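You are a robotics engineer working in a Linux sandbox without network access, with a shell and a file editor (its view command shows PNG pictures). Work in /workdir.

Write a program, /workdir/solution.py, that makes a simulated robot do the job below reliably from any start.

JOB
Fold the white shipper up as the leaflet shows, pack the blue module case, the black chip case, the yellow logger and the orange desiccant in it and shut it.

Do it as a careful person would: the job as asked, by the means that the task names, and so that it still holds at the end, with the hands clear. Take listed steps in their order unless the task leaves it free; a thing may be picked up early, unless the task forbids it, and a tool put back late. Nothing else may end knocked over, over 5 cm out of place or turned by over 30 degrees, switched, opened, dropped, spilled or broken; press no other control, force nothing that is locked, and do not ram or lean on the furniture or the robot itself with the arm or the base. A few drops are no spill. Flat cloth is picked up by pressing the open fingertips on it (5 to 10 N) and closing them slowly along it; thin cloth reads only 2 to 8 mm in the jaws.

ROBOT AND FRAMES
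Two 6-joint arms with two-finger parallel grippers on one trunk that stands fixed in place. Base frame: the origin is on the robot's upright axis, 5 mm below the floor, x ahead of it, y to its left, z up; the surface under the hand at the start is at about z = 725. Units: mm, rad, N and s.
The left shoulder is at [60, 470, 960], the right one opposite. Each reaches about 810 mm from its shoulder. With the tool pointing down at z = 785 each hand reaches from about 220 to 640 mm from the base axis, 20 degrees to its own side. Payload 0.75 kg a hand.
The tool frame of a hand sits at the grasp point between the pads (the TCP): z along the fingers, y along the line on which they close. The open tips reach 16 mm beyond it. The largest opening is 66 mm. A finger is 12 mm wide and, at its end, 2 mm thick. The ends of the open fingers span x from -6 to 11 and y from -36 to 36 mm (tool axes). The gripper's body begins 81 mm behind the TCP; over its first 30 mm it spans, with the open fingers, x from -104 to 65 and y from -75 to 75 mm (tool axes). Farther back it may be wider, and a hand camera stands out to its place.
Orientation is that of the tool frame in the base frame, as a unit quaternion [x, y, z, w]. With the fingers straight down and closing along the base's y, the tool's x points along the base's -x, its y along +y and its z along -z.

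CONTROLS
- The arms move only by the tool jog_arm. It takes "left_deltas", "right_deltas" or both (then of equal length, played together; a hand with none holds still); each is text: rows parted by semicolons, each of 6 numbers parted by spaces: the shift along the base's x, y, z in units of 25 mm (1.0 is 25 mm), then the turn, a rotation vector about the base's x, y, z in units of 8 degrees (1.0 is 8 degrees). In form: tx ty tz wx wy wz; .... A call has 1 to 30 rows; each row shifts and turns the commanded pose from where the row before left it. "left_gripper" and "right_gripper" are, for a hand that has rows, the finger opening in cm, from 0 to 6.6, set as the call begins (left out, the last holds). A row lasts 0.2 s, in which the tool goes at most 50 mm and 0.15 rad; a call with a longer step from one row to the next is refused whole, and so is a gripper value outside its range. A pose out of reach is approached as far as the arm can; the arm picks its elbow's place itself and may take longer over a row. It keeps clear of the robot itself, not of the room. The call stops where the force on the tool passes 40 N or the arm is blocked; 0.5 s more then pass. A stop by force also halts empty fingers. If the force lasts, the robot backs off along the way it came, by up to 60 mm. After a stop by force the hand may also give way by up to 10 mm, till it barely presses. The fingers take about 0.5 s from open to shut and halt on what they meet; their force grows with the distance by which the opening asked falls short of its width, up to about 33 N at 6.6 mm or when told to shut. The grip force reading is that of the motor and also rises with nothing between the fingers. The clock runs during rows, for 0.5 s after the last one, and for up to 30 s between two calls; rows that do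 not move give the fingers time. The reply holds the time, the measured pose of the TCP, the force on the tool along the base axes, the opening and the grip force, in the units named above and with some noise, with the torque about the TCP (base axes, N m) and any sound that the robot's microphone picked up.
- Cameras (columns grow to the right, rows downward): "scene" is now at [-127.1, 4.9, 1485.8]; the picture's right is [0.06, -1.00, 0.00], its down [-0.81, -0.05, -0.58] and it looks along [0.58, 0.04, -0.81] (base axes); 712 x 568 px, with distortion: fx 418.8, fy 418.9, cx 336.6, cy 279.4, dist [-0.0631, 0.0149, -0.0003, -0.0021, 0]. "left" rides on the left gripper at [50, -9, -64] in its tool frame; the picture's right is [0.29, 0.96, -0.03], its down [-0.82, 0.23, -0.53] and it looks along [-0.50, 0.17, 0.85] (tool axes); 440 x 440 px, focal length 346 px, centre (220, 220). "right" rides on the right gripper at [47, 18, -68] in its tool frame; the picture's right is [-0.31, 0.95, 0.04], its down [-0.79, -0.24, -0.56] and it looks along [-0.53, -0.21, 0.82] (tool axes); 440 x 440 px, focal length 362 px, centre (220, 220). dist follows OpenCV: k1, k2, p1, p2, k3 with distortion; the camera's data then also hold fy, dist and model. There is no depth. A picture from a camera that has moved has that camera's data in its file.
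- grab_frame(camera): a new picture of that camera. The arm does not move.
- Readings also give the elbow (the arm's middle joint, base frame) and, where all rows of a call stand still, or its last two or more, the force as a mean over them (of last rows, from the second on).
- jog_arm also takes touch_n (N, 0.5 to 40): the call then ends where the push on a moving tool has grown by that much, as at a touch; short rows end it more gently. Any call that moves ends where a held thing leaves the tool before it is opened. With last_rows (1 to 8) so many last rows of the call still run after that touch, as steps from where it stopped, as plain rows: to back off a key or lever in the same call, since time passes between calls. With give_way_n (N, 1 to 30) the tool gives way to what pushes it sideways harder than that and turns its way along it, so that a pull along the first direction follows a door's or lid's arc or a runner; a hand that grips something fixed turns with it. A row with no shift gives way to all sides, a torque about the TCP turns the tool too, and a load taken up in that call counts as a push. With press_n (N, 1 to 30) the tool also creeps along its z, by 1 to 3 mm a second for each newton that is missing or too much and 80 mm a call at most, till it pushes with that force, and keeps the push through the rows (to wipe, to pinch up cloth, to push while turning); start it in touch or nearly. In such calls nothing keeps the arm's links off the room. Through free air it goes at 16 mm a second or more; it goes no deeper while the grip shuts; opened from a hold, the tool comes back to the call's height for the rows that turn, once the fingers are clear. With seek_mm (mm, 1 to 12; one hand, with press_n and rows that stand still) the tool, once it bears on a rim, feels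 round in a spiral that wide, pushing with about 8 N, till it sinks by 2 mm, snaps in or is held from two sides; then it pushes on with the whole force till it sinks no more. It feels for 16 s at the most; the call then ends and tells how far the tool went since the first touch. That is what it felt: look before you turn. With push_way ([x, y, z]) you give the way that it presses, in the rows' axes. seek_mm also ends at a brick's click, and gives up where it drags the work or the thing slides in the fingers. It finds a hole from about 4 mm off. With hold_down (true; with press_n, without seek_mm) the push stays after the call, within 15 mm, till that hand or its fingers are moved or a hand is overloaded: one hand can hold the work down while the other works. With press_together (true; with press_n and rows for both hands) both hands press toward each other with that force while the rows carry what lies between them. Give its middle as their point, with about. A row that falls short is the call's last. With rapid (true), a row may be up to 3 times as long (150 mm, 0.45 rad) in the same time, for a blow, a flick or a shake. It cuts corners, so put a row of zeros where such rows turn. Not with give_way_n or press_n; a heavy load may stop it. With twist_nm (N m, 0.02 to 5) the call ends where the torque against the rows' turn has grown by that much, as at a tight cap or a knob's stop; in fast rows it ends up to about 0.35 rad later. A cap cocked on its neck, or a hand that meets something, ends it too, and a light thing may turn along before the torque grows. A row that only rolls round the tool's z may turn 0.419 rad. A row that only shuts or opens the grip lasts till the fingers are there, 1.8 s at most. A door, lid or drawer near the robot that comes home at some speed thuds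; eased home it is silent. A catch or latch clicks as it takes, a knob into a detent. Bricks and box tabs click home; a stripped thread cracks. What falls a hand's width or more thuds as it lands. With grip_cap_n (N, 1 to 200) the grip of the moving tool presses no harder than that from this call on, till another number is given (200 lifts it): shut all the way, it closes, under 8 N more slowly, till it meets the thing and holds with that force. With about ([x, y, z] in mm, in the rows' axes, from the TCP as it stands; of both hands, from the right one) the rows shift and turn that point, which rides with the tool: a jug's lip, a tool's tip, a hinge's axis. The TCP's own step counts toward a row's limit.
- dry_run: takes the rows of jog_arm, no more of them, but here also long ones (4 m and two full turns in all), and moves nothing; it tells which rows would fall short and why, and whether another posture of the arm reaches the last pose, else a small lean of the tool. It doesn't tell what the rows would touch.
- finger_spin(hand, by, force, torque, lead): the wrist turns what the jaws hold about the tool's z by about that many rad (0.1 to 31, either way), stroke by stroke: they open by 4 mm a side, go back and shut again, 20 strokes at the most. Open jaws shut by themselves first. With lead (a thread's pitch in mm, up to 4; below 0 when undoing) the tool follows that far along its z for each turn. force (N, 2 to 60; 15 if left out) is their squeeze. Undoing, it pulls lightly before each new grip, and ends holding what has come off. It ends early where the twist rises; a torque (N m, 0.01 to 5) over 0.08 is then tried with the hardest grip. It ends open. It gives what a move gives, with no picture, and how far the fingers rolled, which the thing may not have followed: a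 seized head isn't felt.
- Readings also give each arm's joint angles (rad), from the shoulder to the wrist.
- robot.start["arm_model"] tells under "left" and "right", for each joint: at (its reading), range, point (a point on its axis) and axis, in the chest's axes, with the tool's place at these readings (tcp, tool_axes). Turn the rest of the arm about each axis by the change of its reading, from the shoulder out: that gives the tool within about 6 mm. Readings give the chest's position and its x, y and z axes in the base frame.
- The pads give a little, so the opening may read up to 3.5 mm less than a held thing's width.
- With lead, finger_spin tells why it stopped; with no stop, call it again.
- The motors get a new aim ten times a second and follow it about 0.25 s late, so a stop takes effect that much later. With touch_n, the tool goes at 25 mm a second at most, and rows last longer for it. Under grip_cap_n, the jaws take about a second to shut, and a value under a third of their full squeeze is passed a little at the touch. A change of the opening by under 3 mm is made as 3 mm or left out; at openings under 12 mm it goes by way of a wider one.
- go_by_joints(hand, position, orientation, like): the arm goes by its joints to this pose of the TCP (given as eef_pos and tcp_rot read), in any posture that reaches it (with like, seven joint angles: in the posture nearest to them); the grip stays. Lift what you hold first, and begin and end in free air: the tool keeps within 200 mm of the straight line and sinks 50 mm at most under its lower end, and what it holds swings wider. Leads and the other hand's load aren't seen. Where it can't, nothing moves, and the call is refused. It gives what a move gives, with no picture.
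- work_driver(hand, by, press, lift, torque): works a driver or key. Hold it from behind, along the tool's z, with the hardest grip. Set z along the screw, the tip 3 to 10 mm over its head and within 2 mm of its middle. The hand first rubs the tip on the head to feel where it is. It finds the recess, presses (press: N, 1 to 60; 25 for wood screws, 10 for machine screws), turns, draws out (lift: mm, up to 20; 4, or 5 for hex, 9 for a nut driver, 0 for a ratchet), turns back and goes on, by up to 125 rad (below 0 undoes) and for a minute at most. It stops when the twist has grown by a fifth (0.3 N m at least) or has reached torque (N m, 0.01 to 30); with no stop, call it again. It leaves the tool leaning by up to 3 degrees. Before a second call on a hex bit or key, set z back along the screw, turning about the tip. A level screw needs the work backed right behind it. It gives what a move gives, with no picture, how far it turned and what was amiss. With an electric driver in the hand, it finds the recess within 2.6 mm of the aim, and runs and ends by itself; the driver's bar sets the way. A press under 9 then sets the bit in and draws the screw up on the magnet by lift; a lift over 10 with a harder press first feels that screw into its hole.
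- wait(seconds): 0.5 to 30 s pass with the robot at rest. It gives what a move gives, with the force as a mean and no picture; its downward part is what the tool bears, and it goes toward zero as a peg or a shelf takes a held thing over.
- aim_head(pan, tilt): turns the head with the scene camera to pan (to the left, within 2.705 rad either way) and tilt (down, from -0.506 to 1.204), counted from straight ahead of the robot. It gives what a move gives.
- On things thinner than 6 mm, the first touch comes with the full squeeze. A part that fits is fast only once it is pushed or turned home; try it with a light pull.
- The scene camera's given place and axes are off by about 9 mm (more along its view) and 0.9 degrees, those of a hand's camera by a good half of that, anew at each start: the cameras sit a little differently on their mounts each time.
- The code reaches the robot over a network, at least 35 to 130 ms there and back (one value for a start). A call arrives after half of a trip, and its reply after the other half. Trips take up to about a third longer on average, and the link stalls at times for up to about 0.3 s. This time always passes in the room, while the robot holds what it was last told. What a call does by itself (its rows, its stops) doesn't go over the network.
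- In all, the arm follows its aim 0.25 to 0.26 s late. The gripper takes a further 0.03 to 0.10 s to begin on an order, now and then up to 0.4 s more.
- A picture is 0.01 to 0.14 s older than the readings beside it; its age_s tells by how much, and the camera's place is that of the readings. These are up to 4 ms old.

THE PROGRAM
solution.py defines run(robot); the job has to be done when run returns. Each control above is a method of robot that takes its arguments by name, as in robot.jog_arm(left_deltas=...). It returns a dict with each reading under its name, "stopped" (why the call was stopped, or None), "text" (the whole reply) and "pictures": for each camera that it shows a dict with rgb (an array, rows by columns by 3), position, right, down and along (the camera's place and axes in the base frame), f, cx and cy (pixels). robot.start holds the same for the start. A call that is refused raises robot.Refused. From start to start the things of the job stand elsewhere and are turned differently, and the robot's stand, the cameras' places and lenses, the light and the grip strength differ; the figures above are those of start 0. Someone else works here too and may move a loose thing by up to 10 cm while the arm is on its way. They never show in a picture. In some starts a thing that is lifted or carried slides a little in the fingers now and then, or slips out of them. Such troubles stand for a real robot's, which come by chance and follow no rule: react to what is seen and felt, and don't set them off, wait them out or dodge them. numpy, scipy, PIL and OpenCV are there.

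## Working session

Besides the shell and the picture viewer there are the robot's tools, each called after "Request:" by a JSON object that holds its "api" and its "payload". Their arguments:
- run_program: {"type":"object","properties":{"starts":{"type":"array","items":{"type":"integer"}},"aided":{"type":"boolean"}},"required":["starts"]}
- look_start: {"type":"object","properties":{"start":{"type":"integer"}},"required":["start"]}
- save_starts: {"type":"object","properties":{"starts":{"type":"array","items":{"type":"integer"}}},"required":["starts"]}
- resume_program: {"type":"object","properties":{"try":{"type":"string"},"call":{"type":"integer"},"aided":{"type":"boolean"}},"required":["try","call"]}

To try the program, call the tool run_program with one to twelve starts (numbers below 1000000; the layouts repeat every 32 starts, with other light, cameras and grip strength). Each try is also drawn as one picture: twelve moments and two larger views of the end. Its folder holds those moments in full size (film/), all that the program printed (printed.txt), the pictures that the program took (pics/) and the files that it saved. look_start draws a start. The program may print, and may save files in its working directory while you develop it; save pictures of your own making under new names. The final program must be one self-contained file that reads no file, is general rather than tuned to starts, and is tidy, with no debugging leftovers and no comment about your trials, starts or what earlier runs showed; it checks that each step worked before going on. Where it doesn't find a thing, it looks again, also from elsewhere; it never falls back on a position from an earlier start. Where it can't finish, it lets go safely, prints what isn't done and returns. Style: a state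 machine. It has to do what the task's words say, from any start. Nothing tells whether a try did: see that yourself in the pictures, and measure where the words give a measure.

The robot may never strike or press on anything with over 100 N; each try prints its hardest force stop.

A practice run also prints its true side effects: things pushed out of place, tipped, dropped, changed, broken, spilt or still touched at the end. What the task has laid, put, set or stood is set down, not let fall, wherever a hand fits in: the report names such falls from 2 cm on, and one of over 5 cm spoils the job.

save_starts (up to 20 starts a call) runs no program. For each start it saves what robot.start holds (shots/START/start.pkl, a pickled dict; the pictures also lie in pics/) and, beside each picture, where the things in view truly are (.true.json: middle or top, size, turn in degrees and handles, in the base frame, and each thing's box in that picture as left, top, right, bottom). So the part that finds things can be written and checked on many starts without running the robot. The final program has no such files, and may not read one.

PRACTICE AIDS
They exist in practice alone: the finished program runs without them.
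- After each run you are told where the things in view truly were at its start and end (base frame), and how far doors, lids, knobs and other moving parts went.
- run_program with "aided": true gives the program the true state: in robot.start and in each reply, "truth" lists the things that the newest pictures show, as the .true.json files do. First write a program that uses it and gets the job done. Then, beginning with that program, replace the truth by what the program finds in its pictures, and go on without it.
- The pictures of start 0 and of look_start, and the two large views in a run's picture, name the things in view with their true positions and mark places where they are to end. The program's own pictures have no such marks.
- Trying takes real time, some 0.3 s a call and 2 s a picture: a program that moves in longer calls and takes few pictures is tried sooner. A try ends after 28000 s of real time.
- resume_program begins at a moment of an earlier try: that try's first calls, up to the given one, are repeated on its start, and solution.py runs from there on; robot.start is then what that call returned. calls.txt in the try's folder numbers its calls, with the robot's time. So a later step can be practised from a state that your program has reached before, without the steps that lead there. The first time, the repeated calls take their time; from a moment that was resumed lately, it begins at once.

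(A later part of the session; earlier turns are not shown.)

```bash
cd /workdir && ls && wc -l src/*.py && cat src/6_skills.py
```

```text
__pycache__
build.sh
c1.py
c2.py
c3.py
c4.py
c5.py
dev0.py
dev1.py
dev2.py
dry.py
e1.py
ed.py
ei.py
ev.py
ev_0.4_0.txt
ev_0.4_1.txt
ev_0_0.txt
ev_0_1.txt
ex.py
ex_old9.py
fk.py
fm.py
fr.py
geo.py
good_prog.py
harness.py
hk.py
kin.py
last.sh
lf.py
lg.py
lk.py
lp.py
lq.py
mock.py
mont.py
o.sh
o1.py
o2.py
pics
pk.py
prog.py
runs
shots
sol.sh
sol_d.py
solution.py
src
src_pinch
src_pinlift
start0
t.py
t1.py
t2.py
t3.py
t4.py
t5.py
t6.py
t7.py
t8.py
tu.py
util.py
v
vis0.py
vw.py
  182 src/1_kin.py
  231 src/2_model.py
  321 src/3_vision.py
  266 src/4_motion.py
   72 src/5_plan.py
  267 src/6_skills.py
  378 src/7_job.py
 1717 total

# ---------------------------------------------------------------- skills

ENDS = {'far': 1, 'near': -1}
DWELL = 10


def down(force):
    return np.array([0, 0, -float(force)])


class Skills:
    """What the hands can do with the shipper and the items. `front` and `back` are the hands at its two ends."""

    def __init__(self, robot):
        self.rig = Rig(robot)
        self.box = self.front = self.back = self.scene = None
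        self.items, self.packed = {}, {}

    def azimuth(self, arm):
        return 90 if arm is self.back else -90

    def look(self):
        """Measures where the shipper lies and how far the creases that were worked on are folded."""
        self.scene = self.rig.scene()
        box, view, results = self.box, self.scene, []
        raised = {name: (angle - 14, angle + 15) for name, angle in box.folds.items() if angle} | box.loose
        steady = [name for name in NAMES if name not in hanging_on(box.loose)]
        for span, only, loose in ((None, steady, box.loose), (None, NAMES, box.loose), ((140, 140), NAMES, box.loose),
                                  ((28, 28), steady, raised)):
            frame = search_shipper(view, box.frame, box.folds, span, only=only)
            results.append(measure_shipper(view, frame, box.folds, loose))
            if results[-1][0] > 0.8:
                break
        share, frame, folds = max(results, key=lambda result: result[0])
        if share < 0.6:
            raise Setback('the shipper does not look as it should')
        moved = norm(frame[:3, 3] - box.frame[:3, 3])
        box.frame, box.folds, box.loose = frame, folds, {}
        self.rig.obstacles = box.cloud()
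        return moved

    def hover(self, poses, grip):
        """Takes hands to poses over the shipper, and makes sure that this still lies there."""
        for arm, tip in poses.items():
            arm.travel(tip, grip=grip, cap=FULL_GRIP)
        if self.look() > 20:
            raise Setback('the shipper has moved')

    def pin_pose(self, arm, y, lean, z=0):
        return self.box.at([0, y, CARD + 9 * sin(lean) + z], lean, self.azimuth(arm), self.azimuth(arm))

    def hold(self, arm, y, lean=40, force=21):
        """Pins the shipper to the table with the shut fingers."""
        self.hover({arm: self.pin_pose(arm, y, lean, 85)}, 0)
        arm.land(self.pin_pose(arm, y, lean))
        arm.stay(3, push=down(force / 2))
        arm.anchor()
        arm.stay(2, push=down(force))
        self.look()

    def hold_ridge(self):
        """Presses the top of the front wall down from outside, which also pins the shipper."""
        self.hover({self.front: self.box.at([0, -72, 95], 64, -90, 180)}, 0)
        self.front.land(self.box.at([0, -72, 53], 64, -90, 180))
        self.front.press(down(22))

    def opposite_holds(self, names, alongs, goal=None, least=-0.3):
        """For each hand, its way of taking one of two opposite edges, here and on the way to a goal."""
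        box, across = self.box, names[0].split()[0] in ENDS
        carries = [np.eye(4)] if goal is None else [between(box.frame, goal, t) @ inv(box.frame) for t in (0, 0.5, 1)]
        walls = np.vstack([[0, 0, 0], *(point for point in box.cloud() if point[2] > box.floor + 35 and across)])

        def ways(arm, name, along):
            start = box.folds[name]
            for lean in (0, 15, 22, 30, 37, 45) if across else (0, 12, -12, 24, -24, 36):
                crease = Crease(box, name, along, lean, self.azimuth(arm) if across else 180)
                tips = [shift(z=z) @ crease.at_edge(start, start, 5) for z in (0, 60)]
                tips += [crease.at_edge(start, max(start, 60))] * (goal is None)
                ease = min(arm.ease(*[carry @ tip for carry in carries for tip in tips]),
                           hand_gap(tips[0], OPEN, walls) / 15)
                yield ease, (ease, crease)

        def options():
            for along, pair in itertools.product(alongs, (names, names[::-1])[:1 + across]):
                arms = self.front, self.back
                eases, creases = zip(*[easiest(ways(arm, name, along), -np.inf) for arm, name in zip(arms, pair)])
                yield min(eases), dict(zip(arms, creases))
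        return easiest(options(), least)

    def squeeze(self, holds, force):
        """Sets a fingertip of each hand on the table beside opposite edges, and pushes them together."""
        def beside(crease, gap, z=0):
            return shift(z=z) @ crease.at_edge(*[self.box.folds[crease.name]] * 2, gap)

        self.hover({arm: beside(crease, 5, 60) for arm, crease in holds.items()}, OPEN)
        for arm, crease in holds.items():
            arm.land(beside(crease, 5))
            arm.stay(3, push=down(6))
        self.rig.play(*[Move(arm, line(arm.aim, beside(crease, 0, (arm.tip - arm.aim)[2, 3]), 0.7),
                             push=crease.push(force) + down(4)) for arm, crease in holds.items()])

    def release(self, holds):
        self.rig.play(*[Move(arm, [arm.aim] * 5, push=down(0)) for arm in holds])
        self.rig.play(*[Move(arm, arm.through(shift(*self.box.way(*6 * crease.out)) @ arm.aim, arm.raised(arm.aim, 55),
                                              step=12)) for arm, crease in holds.items()])
        self.rig.obstacles = self.box.cloud()
        self.rig.rest()

    def slide(self, holds, goal):
        """Takes the flat blank between the hands by its ends and slides it to a place."""
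        self.squeeze(holds, 6)
        frame, self.box.frame = self.box.frame, goal
        carries = [shift(z=4) @ step @ inv(frame) for step in [frame] * 3 + line(frame, goal, 8, 0.025)]
        self.rig.play(*[Move(arm, [arm.aim], push=arm.push - down(4)) for arm in holds])
        self.rig.play(*[Move(arm, [carry @ arm.aim for carry in carries], push=crease.push(6))
                        for arm, crease in holds.items()])
        self.release(holds)

    def lift(self, holds, names, most, force):
        """Raises the panels named by their edges, which the fingertips take along by friction."""
        self.squeeze(holds, force)
        starts = {arm: self.box.folds[crease.name] for arm, crease in holds.items() if crease.name in names}
        felt = {arm: arm.aim @ inv(holds[arm].at_edge(start, start)) for arm, start in starts.items()}
        self.box.expect({name: max(self.box.folds[name], 0.6 * most - 5) for name in names})
        for shares in np.split(np.linspace(0, 1, 19)[1:], 3):
            moves = []
            for arm, start in starts.items():
                angles = start + shares * max(most - start, 0)
                moves.append(Move(arm, [felt[arm] @ holds[arm].at_edge(start, angle) for angle in angles],
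                                  push=holds[arm].push(np.interp(angles[-1], (35, 65), (force, force / 2)), angles[-1])))
            self.rig.play(*moves, *[Move(arm, [arm.aim], push=moves[0].push * [-1, -1, 0] + down(4))
                                    for arm in holds if arm not in starts])
        self.rig.wait(DWELL / 2)
        self.release(holds)

    def start_folds(self, names, alongs, backing=(), most=60):
        """Lifts two opposite panels, or one against a backing, until they stay up at an angle."""
        forces = [17, 19, 15, 18, 20]
        while (least := min(self.box.folds[name] for name in names)) < 14:
            if not forces:
                raise Setback(' and '.join(names) + ' will not come up')
            edges, force = sorted([*names, *backing], key=NAMES.index), forces.pop(0)
            self.lift(self.opposite_holds(edges, alongs), names, *((33, force) if least < 4 else (most, 11)))
            self.look()

    def bend(self, arm, crease, most, dwell=DWELL):
        """Pushes a panel over to an angle with the outer fingertip, and lets the crease take a set."""
        radius, start = 0.78 * crease.length, crease.slope()

        def at(u, z):
            return crease.at(u, z + 4, 0, -OPEN / 2)

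        def arc(angle):
            return at(radius * cos(angle) + 1.5 * sin(angle), 1.5 + radius * sin(angle) - 1.5 * cos(angle))

        u, z = crease.length * cos(start), max(7, radius * sin(start) - 6)
        arm.travel(at(u + 11, 76), grip=OPEN)
        arm.land(at(u + 11, z))
        self.box.expect({crease.name: max(start, 0.6 * most)})
        arm.play(line(arm.aim, at(u + 3 - 6 * cos(start), z), 4) + [arc(angle) for angle in ramp(start, most, 5)])
        beyond = np.zeros(3)
        for _ in range(7):
            u, z = crease.place(arm.tip)
            if deg(np.arctan2(z - 5.5, u + OPEN / 2)) > most - 4.4 or norm(beyond) > 40:
                break
            beyond += 0.9 * (arc(most) - arm.tip)[:3, 3]
            arm.go(shift(*beyond) @ arc(most), step=4)
        self.rig.wait(dwell)
        arm.play(arm.through(arc(most), step=8) + [arc(a) for a in ramp(most, self.box.folds[crease.name] - 16, 7)])
        arm.rise(45)

    def swing_ear(self, arm, name, most, lean):
        """Pushes an ear round its upright crease, low down, with the outer fingertip."""
        signs, azimuth = [ENDS[name.split()[0]], np.sign(self.azimuth(arm)), 1], self.azimuth(arm)

        def arc(angle, gap=3):
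            place = [74.5 - 42 * sin(angle) + gap * cos(angle), 83.2 + 42 * cos(angle) + (gap + 3) * sin(angle), 17]
            return self.box.at(np.multiply(place, signs), lean, azimuth, azimuth)

        side = PANELS[name].parent
        start = min(self.box.folds[name], 60)
        before = arc(start, 17 + 49 * max(0, cos(self.box.folds[side])))
        arm.travel(shift(z=62) @ before, grip=54)
        arm.land(before)
        self.box.expect({side: self.box.folds[side], name: 0.59 * most})
        arm.play(line(arm.aim, arc(start), 6) + [arc(angle) for angle in ramp(start, most, 7.5)])
        self.rig.wait(DWELL)
        arm.play([arc(angle, 6) for angle in ramp(most, 68, 12)])
        arm.rise(62)

    def drag(self, arm, crease, goal):
        """Takes a raised side by its faces and slides the shipper to a place."""
        box, length = self.box, crease.length
        start = min(crease.slope(), 80)
        reach, depth = length * cos(start), min(length * sin(start) - 3, 20)
        path = [(length * cos(a) - depth / np.tan(rad(a)) / 2, 1 + length * sin(a) - depth)
                for a in [start] + ramp(start, max(78, box.folds[crease.name]), 6)]
        first = (reach / 2, path[0][1])
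        self.hover({arm: crease.at(reach / 2, 80)}, max(reach + 16, 34))
        arm.land(crease.at(*first))
        box.expect({crease.name: max(42, box.folds[crease.name])})
        arm.play([crease.at(*place) for place in [first] * 2 + path], grip=0, cap=25)
        held = inv(box.frame) @ arm.aim
        frames, box.frame = [box.frame] + line(box.frame, goal, 8, 0.03), goal
        slack = np.clip(turn_between(frames[0], goal)[2] * 2, -0.04, 0.04)
        path = [frame @ held for frame in frames]
        arm.play(path + [pose(rz(slack) @ path[-1][:3, :3], path[-1][:3, 3])])
        arm.stay(2, grip=OPEN)
        arm.rise(55, cap=FULL_GRIP)
        self.rig.obstacles = box.cloud()

    def find_items(self):
        """Checks on the packed items, and finds the others from the head or, failing that, from the hands."""
        def search(view):
            for name in self.items:
                self.items[name] = self.items[name] or find_item(view, name, self.box.floor, (480, 0), (290, 700), 2)
            return all(self.items.values())

        self.rig.park()
        self.look()
        view = self.scene
        self.packed = {name: slot for name, slot in self.packed.items() if shows_at(view, name, self.box.frame, slot)}
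        self.items = {name: None for name in ITEMS if name not in self.packed}
        lookouts = itertools.product(self.rig.arms.values(), [(360, 170), (300, 330), (470, 330), (470, 520), None])
        while not search(view):
            arm, place = next(lookouts, (None, None))
            if arm is None:
                raise Setback('not found: ' + ', '.join(name for name, item in self.items.items() if not item))
            if place:
                self.rig.rest(arm, place=(*place, 1000))
            else:
                self.rig.park(arm)
            view = arm.view()
        for name, item in list(self.items.items()):
            slot = apply(inv(self.box.frame), item.place)[:2]
            if np.all(np.abs(slot) < (82, 64)):
                self.packed[self.items.pop(name).name] = slot

    def transfer(self, name, goals):
        """Looks at an item closely, takes it and sets it down at one of the goals."""
        item, arms = self.items[name], list(self.rig.arms.values())
        obstacles = np.vstack([self.box.cloud()] + [item_cloud(other) for other in self.items.values()
                                                    if other.name != name])
        self.rig.obstacles = obstacles
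        arm, pick, drop = plan_transfer(arms, item, goals, obstacles)
        for _ in range(3):
            arm.travel(over(pick), grip=OPEN)
            item = find_item(arm.view(), name, item.place[2], item.place[:2], (140, 140), 0.6)
            if item is None:
                raise Setback(f'the {name} is no longer there')
            before, (_, pick, drop) = pick, plan_transfer([arm], item, goals, obstacles)
            if norm(pick[:3, 3] - before[:3, 3]) < 14 and norm(turn_between(before, pick)) < 0.4:
                break
        length, width = item.size
        load = [corners([-length / 2, length / 2 + 7], [-width / 2, width / 2], [-14, 8])]
        arm.go(pick @ shift(z=-45), grip=width + 16)
        arm.land(pick)
        for step in (lambda: arm.stay(3, grip=0, cap=12), lambda: arm.rise(30, step=12),
                     lambda: arm.travel(arm.raised(drop, 72 if drop[2, 3] > pick[2, 3] + 1 else 30), load)):
            step()
            if abs(arm.width + 1.5 - width) > 10:
                raise Setback(f'the {name} is not in the jaws')
        arm.land(shift(z=-1) @ drop)
        arm.stay(2, grip=arm.width + 9)
        arm.go(arm.aim @ shift(z=-25), step=6)
        arm.rise(50, cap=FULL_GRIP)
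```

```bash
cd /workdir && cat src/7_job.py
```

```text
# ---------------------------------------------------------------- the job

SIDES = [end + ' side' for end in ENDS]
LOCKED = {'front wall': 90, 'wall top': 90, 'inner wall': 90, 'far front ear': 90, 'near front ear': 90,
          'far side': 90, 'near side': 90}


STEPS = {'sides': 'the sides are not folded up', 'ears': 'the ears are not folded in',
         'front_wall': 'the front wall is not raised', 'lock': 'the front wall is not locked',
         'wings': 'the wings and the flap are not folded', 'back_wall': 'the back wall is not raised',
         'pack': 'not all four items are packed', 'shut': 'the shipper is not shut'}
MOST_SETBACKS = 5
FOLDING_PLACE, PACKING_PLACE = (419, -57), (392, 0)


class Job(Skills):
    """The state machine. Each state does what is still missing of its step and names the next state."""

    def __init__(self, robot):
        super().__init__(robot)
        self.state, self.undone, self.setbacks = 'survey', list(STEPS), 0
        self.place = self.slots = None

    def advance(self):
        try:
            self.state = getattr(self, self.state)()
        except Setback as setback:
            print(f'{self.state}: {setback}')
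            self.setbacks += 1
            self.state = 'recover' if self.setbacks <= MOST_SETBACKS else 'give_up'

    def step_done(self):
        self.undone, self.setbacks = self.undone[1:], 0
        if self.undone:
            return 'clear' if self.misplacement() > 2.2 else self.undone[0]

    def recover(self):
        self.rig.let_go()
        if self.box is None:
            return 'survey'
        self.look()
        return 'clear'

    def give_up(self):
        with suppress(Setback):
            self.rig.let_go()
        print('Not done: ' + '; '.join(STEPS[step] for step in self.undone) + '.')

    def misplacement(self):
        frame = self.box.frame
        return max(norm((frame - self.place)[:3, 3]) / 7, norm(turn_between(frame, self.place)) / 0.04)

    def survey(self):
        """Finds the blank, and learns from its outline where the hands and the cameras truly are."""
        rig, sights, fingers = self.rig, [], {}
        rig.call('aim_head', pan=0, tilt=0.93)
        for arm in rig.arms.values():
            arm.sync()
        rig.park()
        scene = rig.scene()
        frame = find_blank(scene)
        if frame is None:
            raise Setback('the blank is not in view')
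        for name, arm in rig.arms.items():
            for tip in viewpoints(arm, frame, 12):
                arm.travel(tip)
                view = arm.view(slack=5)
                sights.append(Sight(name, arm.q, view, find_camera(view, frame)))
            rig.park(arm)
            fingers[name] = find_fingers([sight.view for sight in sights if sight.name == name], arm.mount)
        mounts = {name: arm.mount for name, arm in rig.arms.items()}
        sights = [sight for sight in sights if sight.camera is not None]
        flaws, head, frame, agreeing = calibrate(scene, sights, mounts, fingers, frame)
        if agreeing < 17:
            raise Setback('the pictures of the blank do not agree')
        for name, arm in rig.arms.items():
            arm.flaws = flaws[name]
        rig.head, self.box = head, Shipper(frame)
        self.back, self.front = list(rig.arms.values())[::int(self.box.sense)]
        self.place = self.box.square_at(*FOLDING_PLACE)
        return 'clear'

    def clear(self):
        """Moves the items out of the way of the shipper and the hands."""
        frames = [self.box.frame] + line(self.box.frame, self.place, 20, 0.08)
        zones = [(frame, (162, -212, 360)) for frame in frames] + [(self.place, (180, -220, 378))]

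        def in_the_way(points):
            places = [(apply(inv(frame), points), limits) for frame, limits in zones]
            return any(np.any((abs(p[:, 0]) < x) & (low < p[:, 1]) & (p[:, 1] < high)) for p, (x, low, high) in places)

        if self.undone[0] in ('pack', 'shut'):
            return 'square'
        for _ in range(8):
            self.find_items()
            name = next((name for name, item in self.items.items() if in_the_way(item_cloud(item))), None)
            if name is None:
                return 'square'
            side = np.sign(self.items[name].place[1] - self.box.frame[1, 3])
            spots = [spot for spot in corners(range(330, 571, 30), side * np.arange(340, 551, 30), [self.box.floor])
                     if not in_the_way(spot + corners([-70, 70], [-70, 70], [0])) and is_bare(self.scene, spot, 62)]
            if not spots:
                raise Setback(f'there is no room for the {name}')
            spot = min(spots, key=lambda spot: norm(spot[:2] - [420, 420 * side]))
            self.transfer(name, [item_pose(spot, yaw) for yaw in (0, -30, 30)])
        raise Setback('the items keep getting in the way')

    def side_grip(self, sides, goal, least):
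        """The hand, and its place on one of the sides, for taking the shipper to a goal."""
        def options():
            for name, along, lean, arm in itertools.product(sides, (55, 30, 0, -30, -55), (10, 0, 20, -10, 30),
                                                            (self.back, self.front)):
                azimuth = self.azimuth(arm)
                crease = Crease(self.box, name, along * np.sign(azimuth), lean, azimuth)
                held = inv(self.box.frame) @ crease.at(8, 32)
                poses = [between(self.box.frame, goal, t) @ held for t in (0, 0.5, 1)]
                yield arm.ease(*poses, crease.at(20, 80), crease.at(20, 5)), (arm, crease)
        return easiest(options(), least)

    def square(self):
        """Slides the shipper to where both hands reach all of it."""
        for lenience in (1, 1, 1, 1.2, 1.5, 2):
            self.rig.rest()
            self.look()
            if self.misplacement() < lenience:
                return self.undone[0]
            raised = [name for name in sorted(SIDES, key=self.box.folds.get)[::-1] if self.box.folds[name] >= 24]
            for share, least in ((1, 0.2), (0.5, 0.2), (0.25, 0.1), (0.25, -0.3)):
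                with suppress(Setback):
                    goal = between(self.box.frame, self.place, share)
                    holds = (self.side_grip(raised, goal, least) if raised else
                             self.opposite_holds(['wall top', 'flap'], (0, 25, -25, 56, -56), goal, least))
                    break
            else:
                raise Setback('no hand reaches the shipper')
            if raised:
                self.drag(*holds, goal)
            else:
                self.slide(holds, goal)
        raise Setback('the shipper does not come to lie square')

    def set_folds(self, arm, aims, fold):
        """Folds each crease past its aim, and farther if it springs back by too much."""
        most = {name: aim / 0.6 for name, aim in aims.items()}
        for attempt in range(4):
            short = [name for name, aim in aims.items() if self.box.folds[name] < aim - 4 - attempt]
            if not short:
                return
            for name in short * (attempt < 3):
                most[name] += min(12, (aims[name] - self.box.folds[name]) / 0.6) * (attempt > 0)
                fold(name, most[name])
            self.rig.rest(arm)
            self.look()
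        raise Setback(' and '.join(short) + ' will not stay folded')

    def sides(self):
        self.start_folds(SIDES, (20, 0, 45, -25, -50))
        self.hold(self.back, 25)

        def fold(name, most):
            self.bend(self.front, Crease(self.box, name, -20, 37, -90), most)
            self.box.expect({ear: min(0, 135 - most) for ear in hanging_on([name])[1:]})
        self.set_folds(self.front, dict.fromkeys(SIDES, 90), fold)
        return self.step_done()

    def ears(self):
        if not self.back.push.any():
            self.hold(self.back, 25)
        self.set_folds(self.front, {end + ' front ear': 81 for end in ENDS},
                       lambda name, most: self.swing_ear(self.front, name, most, 33))
        self.rig.rest()
        self.hold(self.front, -25, lean=22, force=16)
        self.set_folds(self.back, {end + ' back ear': 91 for end in ENDS},
                       lambda name, most: self.swing_ear(self.back, name, most, 42))
        self.rig.rest()
        return self.step_done()

    def front_wall(self):
        """Raises the front wall against the ears and gives its top a first roll."""
        arm, box = self.front, self.box
        crease = Crease(box, 'front wall', 0, 0, 180)

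        def at(u, z):
            return crease.at(u, z, -25, -15)

        if box.folds['front wall'] < 9:
            self.start_folds(['wall top'], [0], ['flap'], most=45)
        self.hold(self.back, 35)
        u, z = on_inner_wall(box.folds['front wall'], box.folds['wall top'] + box.folds['inner wall'])
        arm.travel(at(max(u + 24, 114 - z), z + 50), grip=30)
        arm.land(at(112, 5))
        box.expect({'front wall': 52, 'wall top': 18, 'inner wall': 32})
        sweep = [(wall, 12 + wall / 4) for wall in range(0, 91, 5)] + [(90, roll) for roll in range(35, 101, 5)]
        arm.play(line(arm.aim, at(94, 5), 4) + [at(*on_inner_wall(*angles)) for angles in sweep])
        self.rig.wait(8)
        arm.play([at(*on_inner_wall(*angles)) for angles in ramp((90, 100), (45, 50), 7)])
        arm.rise(50)
        self.rig.rest(arm)
        self.look()
        if box.folds['front wall'] < 35:
            raise Setback('the front wall does not come up')
        return self.step_done()

    def lock(self):
        """Rolls the inner wall over the ears, and squeezes and presses it until its tabs click home."""
        box, front, back = self.box, self.front, self.back
        crease = Crease(box, 'front wall', 38, -7, 180)

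        def inner(width, *places):
            return [crease.at(u, z, 0, width / 2 + 1) for u, z in places]

        def ridge(y, z):
            return box.at([-56, y, z], 60, 104, 194)

        if not back.push.any():
            self.hold(back, 35)
        front.travel(*inner(56, (50, 125)), grip=56)
        box.expect(LOCKED)
        front.go(*inner(56, (50, 72)))
        front.go(*inner(56, (30, 72), (10, 80), (-12, 78), (-32, 66), (-37, 56)), step=5)
        back.rise(80)
        back.go(ridge(-10, 110), ridge(-95, 82))
        back.land(ridge(-95, 57))
        back.press(box.way(0, 7, -22))
        front.go(*inner(56, (-37, 45), (-33, 36)), step=3, push=down(5))
        for width, u, z in ((38, -28, 28), (26, -20, 22), (16, -13, 19)):
            front.go(*inner(width, (u, z)), step=6, grip=width, cap=14)
        self.rig.wait(DWELL)
        back.stay(push=down(2))
        front.go(*inner(10, (-8, 21)), grip=0, push=down(0), cap=FULL_GRIP)
        if front.width > 11.5:
            raise Setback('the inner wall does not go down')
        back.press(box.way(0, 7, -24))
        depth = 50 - crease.place(front.tip)[1]
        for roll in (10, 0, 12, 0, 14, 0, 14):
            if self.rig.clicks < 2:
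                width = (10 + depth * sin(max(0, roll - 5))) / cos(roll)
                front.go(crease.at(-8.5, 50 - (depth + 10 * sin(roll)) / cos(roll), roll, width / 2),
                         push=down(12), cap=FULL_GRIP if roll else 12)
        front.stay(push=down(0))
        front.stay(2, grip=40, cap=FULL_GRIP)
        self.rig.wait(DWELL)
        front.rise(70)
        self.rig.rest(front)
        self.rig.rest()
        if self.rig.clicks < 2:
            raise Setback('the tabs did not click home')
        box.loose = {}
        return self.step_done()

    def wings(self):
        aims = {'far wing': 87, 'near wing': 87, 'flap': 65}
        self.start_folds(['far wing', 'near wing'], (225, 245, 205, 262))
        self.start_folds(['flap'], [0], ['front wall'])
        self.hold(self.front, 170)
        creases = {name: Crease(self.box, name, *((0, 0, 180) if name == 'flap' else (220, 30, 90))) for name in aims}
        self.set_folds(self.back, aims, lambda name, most: self.bend(self.back, creases[name], most))
        self.rig.rest()
        return self.step_done()

    def fork(self, wall, lid, lean, y=278):
        """The open back hand with its lower fingertip on the outside of the lid."""
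        return self.box.at(on_lid(y, wall, lid), lean, 90, 180, -OPEN / 2)

    def raise_lid(self):
        """Gets a fingertip under the lid and stands the back wall up. Gives the poses on the way."""
        wall, lid = self.box.folds['back wall'], self.box.folds['lid']
        start = (max(5, wall + 0.77 * lid - 5), 1, np.interp(wall, (5, 30), (55, 60)))
        way = [self.fork(*start, 370), self.fork(*start)]
        self.back.travel(shift(z=70) @ way[0], grip=OPEN)
        self.back.land(way[0])
        middle = (max(40, start[0]), 10, 60)
        way = line(*way, 15) + [self.fork(*a) for a in ramp(start, middle, 3) + ramp(middle, (90, 15, 43), 2.5)]
        self.box.expect({'back wall': 35, 'lid': 2})
        self.back.play(way)
        return [self.fork(*start, 370)] + way

    def back_wall(self):
        arm, box = self.back, self.box

        def flap(angle, y=328, x=None):
            poses = panel_poses({'back wall': 0.8 * angle, 'lid': 0.2 * angle, 'flap': box.folds['flap']})
            place = [along if x is None else x, y, CARD / 2]
            return box.put(poses['flap'] @ pose([[-1, 0, 0], [0, 0, -1], [0, -1, 0]], place))

        self.hold_ridge()
        self.look()
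        if box.folds['back wall'] + box.folds['lid'] < 8:
            along = easiest((arm.ease(flap(0, 390, x), flap(57, x=x), flap(30, 380, x)), x) for x in (0, -25, -50))
            arm.travel(flap(0, 390), grip=30)
            arm.land(flap(0))
            arm.stay(grip=0, cap=12)
            box.expect({'back wall': 6, 'lid': 6})
            arm.play([flap(angle) for angle in range(0, 58, 3)])
            self.rig.wait(4)
            arm.play([flap(angle) for angle in range(55, 29, -5)])
            arm.stay(grip=50)
            arm.go(flap(30, 380), cap=FULL_GRIP)
            self.rig.park(arm)
            self.look()
        self.raise_lid()
        self.rig.wait(4)
        arm.play([self.fork(*a) for a in ramp((90, 15, 43), (40, 10, 60), 3) + ramp((40, 10, 60), (20, 1, 58), 3)])
        arm.go(self.fork(20, 1, 58, 380))
        self.rig.obstacles = box.cloud()
        self.rig.park()
        self.look()
        if box.folds['back wall'] < 18:
            raise Setback('the back wall does not come up')
        self.place = box.square_at(*PACKING_PLACE)
        return self.step_done()

    def plan_slots(self):
        """Two rows along the shipper, with each far place filled by the hand on its own side."""
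        blue, black = (np.sign(self.items[name].place[1]) if name in self.items else 1 for name in (BLUE, BLACK))
        row, far = blue * self.box.sense, -blue * black
        return {BLUE: (30, 33 * row), ORANGE: (-58, 29 * row), BLACK: (46 * far, -29 * row), YELLOW: (-38 * far, -33 * row)}

    def pack(self):
        for _ in range(7):
            self.find_items()
            self.slots = self.slots or self.plan_slots()
            if not self.items:
                return self.step_done()
            name, frame = next(name for name in self.slots if name in self.items), self.box.frame
            yaw = deg(np.arctan2(frame[1, 0], frame[0, 0]))
            self.transfer(name, [item_pose(apply(frame, [*self.slots[name], CARD]), yaw)])
            self.packed[name] = self.slots[name]
        raise Setback('the items do not stay in the shipper')

    def shut(self):
        """Brings the lid down, tucks the flap in against the other hand and presses the lid home."""
        box, front, back = self.box, self.front, self.back

        def straddle(lid, y=88.5, z=None):
            behind = np.array([0, y, z or 38 - 0.6 * (lid - 64)])
            above = on_lid(brentq(lambda s: norm(on_lid(s, 90, lid) - behind) - OPEN, 140, 230), 90, lid)
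            lean = deg(np.arctan2(above[2] - behind[2], behind[1] - above[1]))
            return box.at((above + behind) / 2, lean, 90, 180)

        def tuck(lid, flap):
            return box.at(on_lid(323.5, 90, lid, flap) - [0, 1, 0], 24, -90, 180, -25)

        self.hold_ridge()
        self.look()
        self.raise_lid()
        back.play([self.fork(*a) for a in ramp((90, 15, 43), (90, 50, 35), 3) + ramp((90, 50, 35), (90, 64, 35), 2)])
        back.go(self.fork(90, 64, 35, 200), self.fork(90, 64, 26, 195), straddle(64, 88, 66), straddle(64, 106, 58),
                straddle(64, 106), straddle(64), step=6)
        front.stay(2, push=down(0))
        front.go(*[box.at([0, y, z], 64, -90, 180) for y, z in ((-74, 59), (-125, 64))])
        front.go(box.at([0, -115, 110], 24, -90, 180, -25), tuck(64, 45), grip=50)
        box.expect({'back wall': 89, 'lid': 92})
        box.folds.update({'flap': 86, 'far wing': 90, 'near wing': 90})
        self.rig.play(Move(front, [tuck(64, flap) for flap in range(50, 116, 5)], push=box.way(0, 7, -2)),
                      Move(back, [back.aim], push=box.way(0, -7, 0)))
        self.rig.play(Move(front, [tuck(lid, 180 - lid) for lid in range(65, 82, 2)]),
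                      Move(back, [straddle(lid) for lid in range(65, 82, 2)]))
        self.rig.play(Move(front, [front.aim], push=down(0)),
                      Move(back, [straddle(lid) for lid in range(82, 93, 2)], push=down(8)))
        front.go(*[shift(*box.way(0, y, z)) @ front.aim for y, z in ((-20, 15), (-90, 30))])
        self.rig.wait(15)
        back.stay(4, push=down(0))
        back.go(shift(*box.way(0, 20, 60)) @ back.aim, step=4)
        self.rig.obstacles = box.cloud()
        self.rig.park()
        self.rig.wait(5)
        view = self.rig.scene()
        if not lid_is_down(view, search_shipper(view, box.frame, box.folds)):
            raise Setback('the lid does not stay down')
        return self.step_done()


def run(robot):
    job = Job(robot)
    while job.state:
        job.advance()
```

```bash
cd /workdir && cat src/4_motion.py src/5_plan.py
```

```text
# ---------------------------------------------------------------- moving

STIFFNESS = np.array([82, 225, 285, 63, 133, 10.4])
PLAY, PLAY_PER_LOAD = np.array([3, 2.5, 3, 3.3, 3.5, 3.4]) * 1e-3, 1.5e-3
SAG = np.array([0, 2.6, 2.4, 4, 2, 0]) * 1e-3
OPEN, FULL_GRIP = 66, 200
Move = namedtuple('Move', 'arm path grip push', defaults=(None, None))


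def camera_pose(picture):
    axes = Rotation.from_matrix(np.c_[picture['right'], picture['down'], picture['along']])
    return pose(axes.as_matrix(), picture['position'])


def lowest(tip):
    return apply(tip, np.vstack([corners([0, 9], [-34, 34], [0])] + HAND_PARTS))[:, 2].min()


class Arm:
    """An arm that is told true poses of its fingertips, and makes up for offsets, sag and friction."""

    def __init__(self, rig, name, reply):
        self.rig, self.name = rig, name
        self.flaws, self.drift, self.strayed = Flaws(), np.zeros(6), False
        self.read(reply)
        self.command, self.target, self.push = self.reading, self.q, np.zeros(3)
        self.mount = inv(self.reading @ TIP) @ camera_pose(reply['pictures'][name])

    def read(self, reply):
        get = lambda key: reply[f'{self.name}_{key}']
        self.q, self.width = np.delete(get('joint angles'), 2), get('gripper_width')
        self.reading = pose(Rotation.from_quat(get('tcp_rot')).as_matrix(), get('eef_pos'))

    def sync(self):
        """Gives the arm an absolute pose, so that the one to which the rows add up is known."""
        self.command, self.strayed = self.reading, False
        self.rig.call('go_by_joints', hand=self.name, position=self.command[:3, 3].tolist(),
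                      orientation=Rotation.from_matrix(self.command[:3, :3]).as_quat().tolist(),
                      like=np.insert(self.q, 2, 0).tolist())

    def tip_at(self, q):
        return self.flaws.root @ forward(self.name, q + self.flaws.joints)

    @property
    def tip(self):
        return self.tip_at(self.q)

    @property
    def aim(self):
        return self.tip_at(self.target)

    def joints(self, tip, beyond=0.02):
        q = backward(self.name, inv(self.flaws.root) @ tip)
        if q is None or np.any(np.abs(q - self.flaws.joints - (LOW + HIGH) / 2) > (HIGH - LOW) / 2 + beyond):
            raise Setback(f'the {self.name} hand does not reach that far')
        return q - self.flaws.joints

    def ease(self, *tips):
        """How well the arm takes these poses: 1 with room to spare, below 0 not at all."""
        margins = [1]
        for tip in tips:
            try:
                q = self.joints(tip, np.inf)
            except Setback:
                return -9
            hand = np.vstack([apply(t, np.vstack(HAND_PARTS)) for t in (tip, forward(self.name, q))])
            margins += [(q[2] - 0.45) / 0.35, (q[4] - 0.18) / 0.25, *(HIGH - q) / 0.12, *(q - LOW) / 0.12,
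                        np.maximum(hand[:, 0] - 197, hand[:, 2] - 870).min() / 10]
        return min(margins)

    def parts(self, slack):
        """The corners of convex pieces that enclose the arm, the fingers first."""
        joints = apply(self.flaws.root, chain(self.name, self.q + self.flaws.joints)[0])
        return ([padded(apply(self.tip, part), slack) for part in hand_parts(self.width)]
                + [padded(joints[k:k + 2], 35 + slack) for k in (1, 2)])

    def commands(self, path, push):
        """The poses to ask for on a path along which the push grows or fades to the one given."""
        joints = np.array([self.target] + [self.joints(tip) for tip in path])
        pushes = np.linspace(self.push, self.push if push is None else push, len(joints))
        commands = []
        for k, (q, force) in enumerate(zip(joints, pushes)):
            before = max(k - 1, 0)
            for change in (joints[before + 1:before + 4] - joints[before])[::-1]:
                self.drift = np.where(np.abs(change) > 0.002, np.sign(change), self.drift)
            points, axes, tip = chain(self.name, q)
            load = weight_torques(points, axes, tip)
            lead = ((PLAY + PLAY_PER_LOAD * np.abs(load)) * self.drift - SAG * load
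                    + np.cross(axes, tip[:3, 3] - points) @ force / 1000 / STIFFNESS)
            asked = (q + lead).clip(LOW + 0.004, HIGH - 0.004)
            commands.append(forward(self.name, np.maximum(asked, [-9, -9, 0.35, -9, 0.05, -9])) @ inv(TIP))
        self.target, self.push = joints[-1], pushes[-1]
        return commands

    def rows(self, commands):
        steps = [np.r_[(b - a)[:3, 3] / 25, deg(turn_between(a, b)) / 8]
                 for a, b in zip([self.command] + commands, commands)]
        self.command = commands[-1]
        return '; '.join(' '.join(f'{value:.5f}' for value in step) for step in steps)

    def raised(self, tip, height):
        """A pose higher up, and nearer to the shoulder where the arm would have to stretch for it."""
        wrist = apply(inv(self.flaws.root) @ tip, [0, 0, -HAND]) - shoulder(self.name)
        excess = norm(wrist + [0, 0, max(height, 0)]) - max(norm(wrist), 590)
        return shift(*-1.1 * max(excess, 0) * unit(wrist[:2]), max(height, 0)) @ tip

    def through(self, *tips, step=25):
        return sum((line(a, b, step) for a, b in zip((self.aim,) + tips, tips)), [])

    def swing(self, origin, goal):
        """A path by the joints, raised where it would sink below the line between its ends."""
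        start, end = self.joints(origin), self.joints(goal)
        floors = lowest(origin), lowest(goal)

        def at(t):
            tip = self.tip_at(start + t * (end - start))
            return self.raised(tip, np.interp(t, (0, 1), floors) - lowest(tip))

        times = np.linspace(0, 1, 31)
        tips = [at(t) for t in times]
        rows = np.cumsum([0] + [max(norm(b[:3, 3] - a[:3, 3]) / 36, norm(turn_between(a, b)) / 0.115, 0.01)
                                for a, b in zip(tips, tips[1:])])
        return [at(t) for t in np.interp(ramp(0, max(rows[-1] - 0.4, 0), 1), rows, times)] + [goal]

    def play(self, path, grip=None, push=None, cap=None):
        self.rig.play(Move(self, path, grip, push), cap=cap)

    def go(self, *tips, step=25, **how):
        self.play(self.through(*tips, step=step), **how)

    def route(self, goal, load=()):
        """A path that rises, swings over and sinks, high enough to clear what stands on the table."""
        for height in range(0, 260, 20):
            ends = [self.raised(tip, TABLE + height - lowest(tip)) for tip in (self.aim, goal)]
            path = self.swing(*ends)
            gaps = [hand_gap(tip, self.width, self.rig.obstacles, load) for tip in [self.aim, goal] + path]
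            if min(gaps[2:]) >= min(20, *gaps[:2]) - 1:
                break
        return line(self.aim, ends[0], 25) + path + line(ends[1], goal, 25)

    def travel(self, goal, load=(), **how):
        self.play(self.route(goal, load) + [goal], **how)

    def land(self, goal, **how):
        """Goes straight to a pose, and gently over the last centimetre."""
        near = between(goal, self.aim, min(1, 10 / max(norm(goal[:3, 3] - self.aim[:3, 3]), 1)))
        self.play(self.through(near, step=15) + line(near, goal, 3), **how)

    def stay(self, rows=1, **how):
        self.play([self.aim] * rows, **how)

    def anchor(self):
        """Makes the pose in which the hand was stopped its aim, so that it pushes just as it is told to."""
        self.target, self.drift = self.q, np.zeros(6)

    def press(self, force):
        """Bears on what the hand is about to touch, with a force that counts from where that stops it."""
        self.stay(3, push=0.6 * force)
        self.play([shift(z=(self.tip - self.aim)[2, 3]) @ self.aim] * 2, push=force)

    def rise(self, height, **how):
        if self.push.any():
            self.stay(push=np.zeros(3))
        self.go(self.raised(self.aim, height), **how)

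    def view(self, slack=1):
        picture = self.rig.picture(self.name)
        self.q = backward(self.name, camera_pose(picture) @ inv(self.mount))
        return View(picture, self.tip @ self.mount @ self.flaws.seat, self.parts(slack)[:2])


class Rig:
    """Both arms and the scene camera."""

    def __init__(self, robot):
        self.robot, self.head, self.clicks, self.obstacles = robot, np.eye(4), 0, np.zeros((1, 3))
        self.arms = {name: Arm(self, name, robot.start) for name in SIDE}

    def call(self, control, **arguments):
        """Uses a control. Gives the row in which something slid off the fingers, if that ended the call."""
        try:
            reply = getattr(self.robot, control)(**arguments)
        except self.robot.Refused as refusal:
            raise Setback(str(refusal)) from refusal
        for arm in self.arms.values():
            arm.read(reply)
        lines = reply['text'].splitlines()
        self.clicks += sum(text.count('click') for text in lines if text.startswith('heard'))
        shortfalls = re.findall(r'(\w+) hand out of reach.*short by ([\d.]+) mm and ([\d.]+) rad', reply['text'])
        for name, distance, angle in shortfalls:
            self.arms[name].strayed = True
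            if float(distance) > 8 or float(angle) > 0.1:
                raise Setback(f'the {name} hand falls short')
        trouble = reply['stopped'] or ''
        slid = re.search(r'row (\d+).*left the tool', trouble)
        if trouble and not slid:
            raise Setback(trouble)
        return slid and int(slid[1])

    def play(self, *moves, cap=None):
        """Plays one move for each hand given, together."""
        changes = [norm(move.push - move.arm.push) for move in moves if move.push is not None]
        count = max([len(move.path) for move in moves] + [int(change / 6) + 1 for change in changes])
        plans = {move.arm: move.arm.commands(move.path + move.path[-1:] * (count - len(move.path)), move.push)
                 for move in moves}
        settings = {f'{move.arm.name}_gripper': float(np.clip(move.grip, 0, OPEN)) / 10
                    for move in moves if move.grip is not None}
        if cap:
            settings['grip_cap_n'] = cap
        for _ in range(20):
            row = self.call('jog_arm', **settings,
                            **{f'{arm.name}_deltas': arm.rows(plan[:30]) for arm, plan in plans.items()})
            plans = self.resumed(plans, row) if row else {arm: plan[30:] for arm, plan in plans.items()}
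            if not any(plans.values()):
                return
        raise Setback('the move keeps being stopped')

    def resumed(self, plans, row):
        """A stop slackens both arms. Gives the plans that take them back and go on from that row."""
        count = max(map(len, plans.values()))
        plans = {arm: plans.get(arm, [arm.command] * count)[row - 1:] for arm in self.arms.values()}
        for arm in plans:
            arm.sync()
        return {arm: [between(arm.command, plan[0], t) for t in (0.2, 0.4, 0.6, 0.8)] + plan
                for arm, plan in plans.items()}

    def wait(self, seconds):
        self.call('wait', seconds=seconds)

    def picture(self, camera):
        return self.robot.grab_frame(camera=camera)['pictures'][camera]

    def scene(self):
        picture = self.picture('scene')
        parts = [part for arm in self.arms.values() for part in arm.parts(5)]
        return View(picture, camera_pose(picture) @ self.head, parts + PLATFORM)

    def rest(self, *arms, place=(350, 340, 900)):
        """Takes hands to their own sides."""
        moves = []
        for arm in arms or self.arms.values():
            goal = tool(np.multiply(place, [1, SIDE[arm.name], 1]), 0, 0, 150 * SIDE[arm.name])
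            if arm.push.any():
                arm.rise(80)
            if not np.allclose(arm.aim, goal, atol=0.1):
                moves.append(Move(arm, arm.route(goal), OPEN))
        if moves:
            self.play(*moves, cap=FULL_GRIP)
        for move in moves:
            if move.arm.strayed:
                move.arm.sync()

    def park(self, *arms):
        self.rest(*arms, place=(330, 520, 990))

    def let_go(self):
        """After a setback: loosens the grips, lifts the hands clear and parks them."""
        for arm in sorted(self.arms.values(), key=lambda arm: -lowest(arm.tip)):
            for step in (lambda: arm.stay(grip=arm.width + 14 * (arm.width > 1)),
                         lambda: arm.rise(TABLE + 130 - lowest(arm.tip), step=12), arm.stay):
                with suppress(Setback):
                    arm.target, arm.push = arm.q, np.zeros(3)
                    arm.sync()
                    step()
        self.park()

# ---------------------------------------------------------------- planning

def viewpoints(arm, frame, count):
    """Poses from which a hand's camera sees the blank, with the wrist set as variously as may be."""
    chance, options = np.random.default_rng(0), []
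    for _ in range(1500):
        target = apply(frame, chance.uniform([-60, -100, 0], [60, 220, 0]))
        way = target - shoulder(arm.name)
        swing, lean, roll, distance = chance.uniform([-0.9, -0.3, -2.0, 230], [0.9, 0.8, 2.0, 360])
        axes = rz(np.arctan2(way[1], way[0]) + swing) @ ry(np.pi - lean) @ rz(roll)
        sight = axes @ arm.mount[:3, :3] @ unit(np.array([0, -0.2, 1]))
        tip = pose(axes, target - distance * sight - axes @ arm.mount[:3, 3])
        hand = apply(tip, np.vstack(HAND_PARTS))
        if (sight[2] < -0.6 and lowest(tip) > TABLE + 80 and 200 < hand[:, 0].min() and hand[:, 0].max() < 620
                and arm.ease(tip) == 1):
            options.append(arm.joints(tip))
    if len(options) < count:
        raise Setback('the hands cannot look at the blank')
    chosen = options[:1]
    while len(chosen) < count:
        chosen.append(max(options, key=lambda q: norm(np.array(chosen) - q, axis=1).min()))
    return [forward(arm.name, q) for q in sorted(chosen, key=lambda q: q[3] + q[5])]


def easiest(options, least=-0.3):
    """Of (ease, choice) pairs in order of preference, the first choice that is about as easy as any."""
    options = list(options)
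    most = max(ease for ease, _ in options)
    if most < least:
        raise Setback('no hand reaches it')
    return next(choice for ease, choice in options if ease >= min(most - 0.05, 0.6))


def item_pose(place, yaw):
    return pose(rz(rad(yaw)), place)


def item_cloud(item):
    spans = [np.linspace(-size / 2, size / 2, 7) for size in item.size]
    return apply(item_pose(item.place, item.yaw), corners(*spans, [ITEM_HEIGHT]))


def over(grasp):
    """The pose before a grasp from which the hand's camera sees the whole item."""
    return grasp @ shift(38, 0, -125)


def plan_transfer(arms, item, goals, obstacles):
    """The arm and its poses for taking an item across its width and setting it down at one of the goals."""
    def best(arm, places, grip, approach):
        poses = [place @ pose(rz(half), 0) @ grip for place in places for half in (0, np.pi)]
        scores = [arm.ease(tip, approach(tip)) for tip in poses]
        scores = [ease if ease < -0.5 else min(ease, 0.7 + hand_gap(tip, item.size[1] + 8, obstacles) / 10)
                  - 0.03 * norm(turn_between(arm.aim, tip)) for ease, tip in zip(scores, poses)]
        return max(scores), poses[np.argmax(scores)]

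    turns = [pose(rz(rad(a)), 0) for a in (range(0, 180, 30) if item.name == ORANGE else [item.yaw])]
    options = []
    for arm, lean, roll in itertools.product(arms, range(-20, 41, 10), (0, -7, 7, -14, 14)):
        height = 4 + 6 * cos(lean) + 5.5 * sin(abs(lean)) + item.size[1] / 2 * sin(abs(roll))
        grip = tool([0, 0, height], lean, 0, 0) @ nudge([0, 0, 0, rad(roll), 0, 0]) @ shift(-3.5, 0, 6)
        ease, pick = best(arm, [shift(*item.place) @ t for t in turns], grip, over)
        cost = abs(lean) / 80 + abs(roll) / 25
        if ease - cost > max([-1.2] + [option[0] for option in options]):
            other, drop = best(arm, goals, grip, lambda tip: shift(z=70) @ tip)
            if min(ease, other) > -0.3:
                options.append((min(ease, other) - cost, arm, pick, drop))
    if not options:
        raise Setback(f'no hand reaches the {item.name}')
    return max(options, key=lambda option: option[0])[1:]
```

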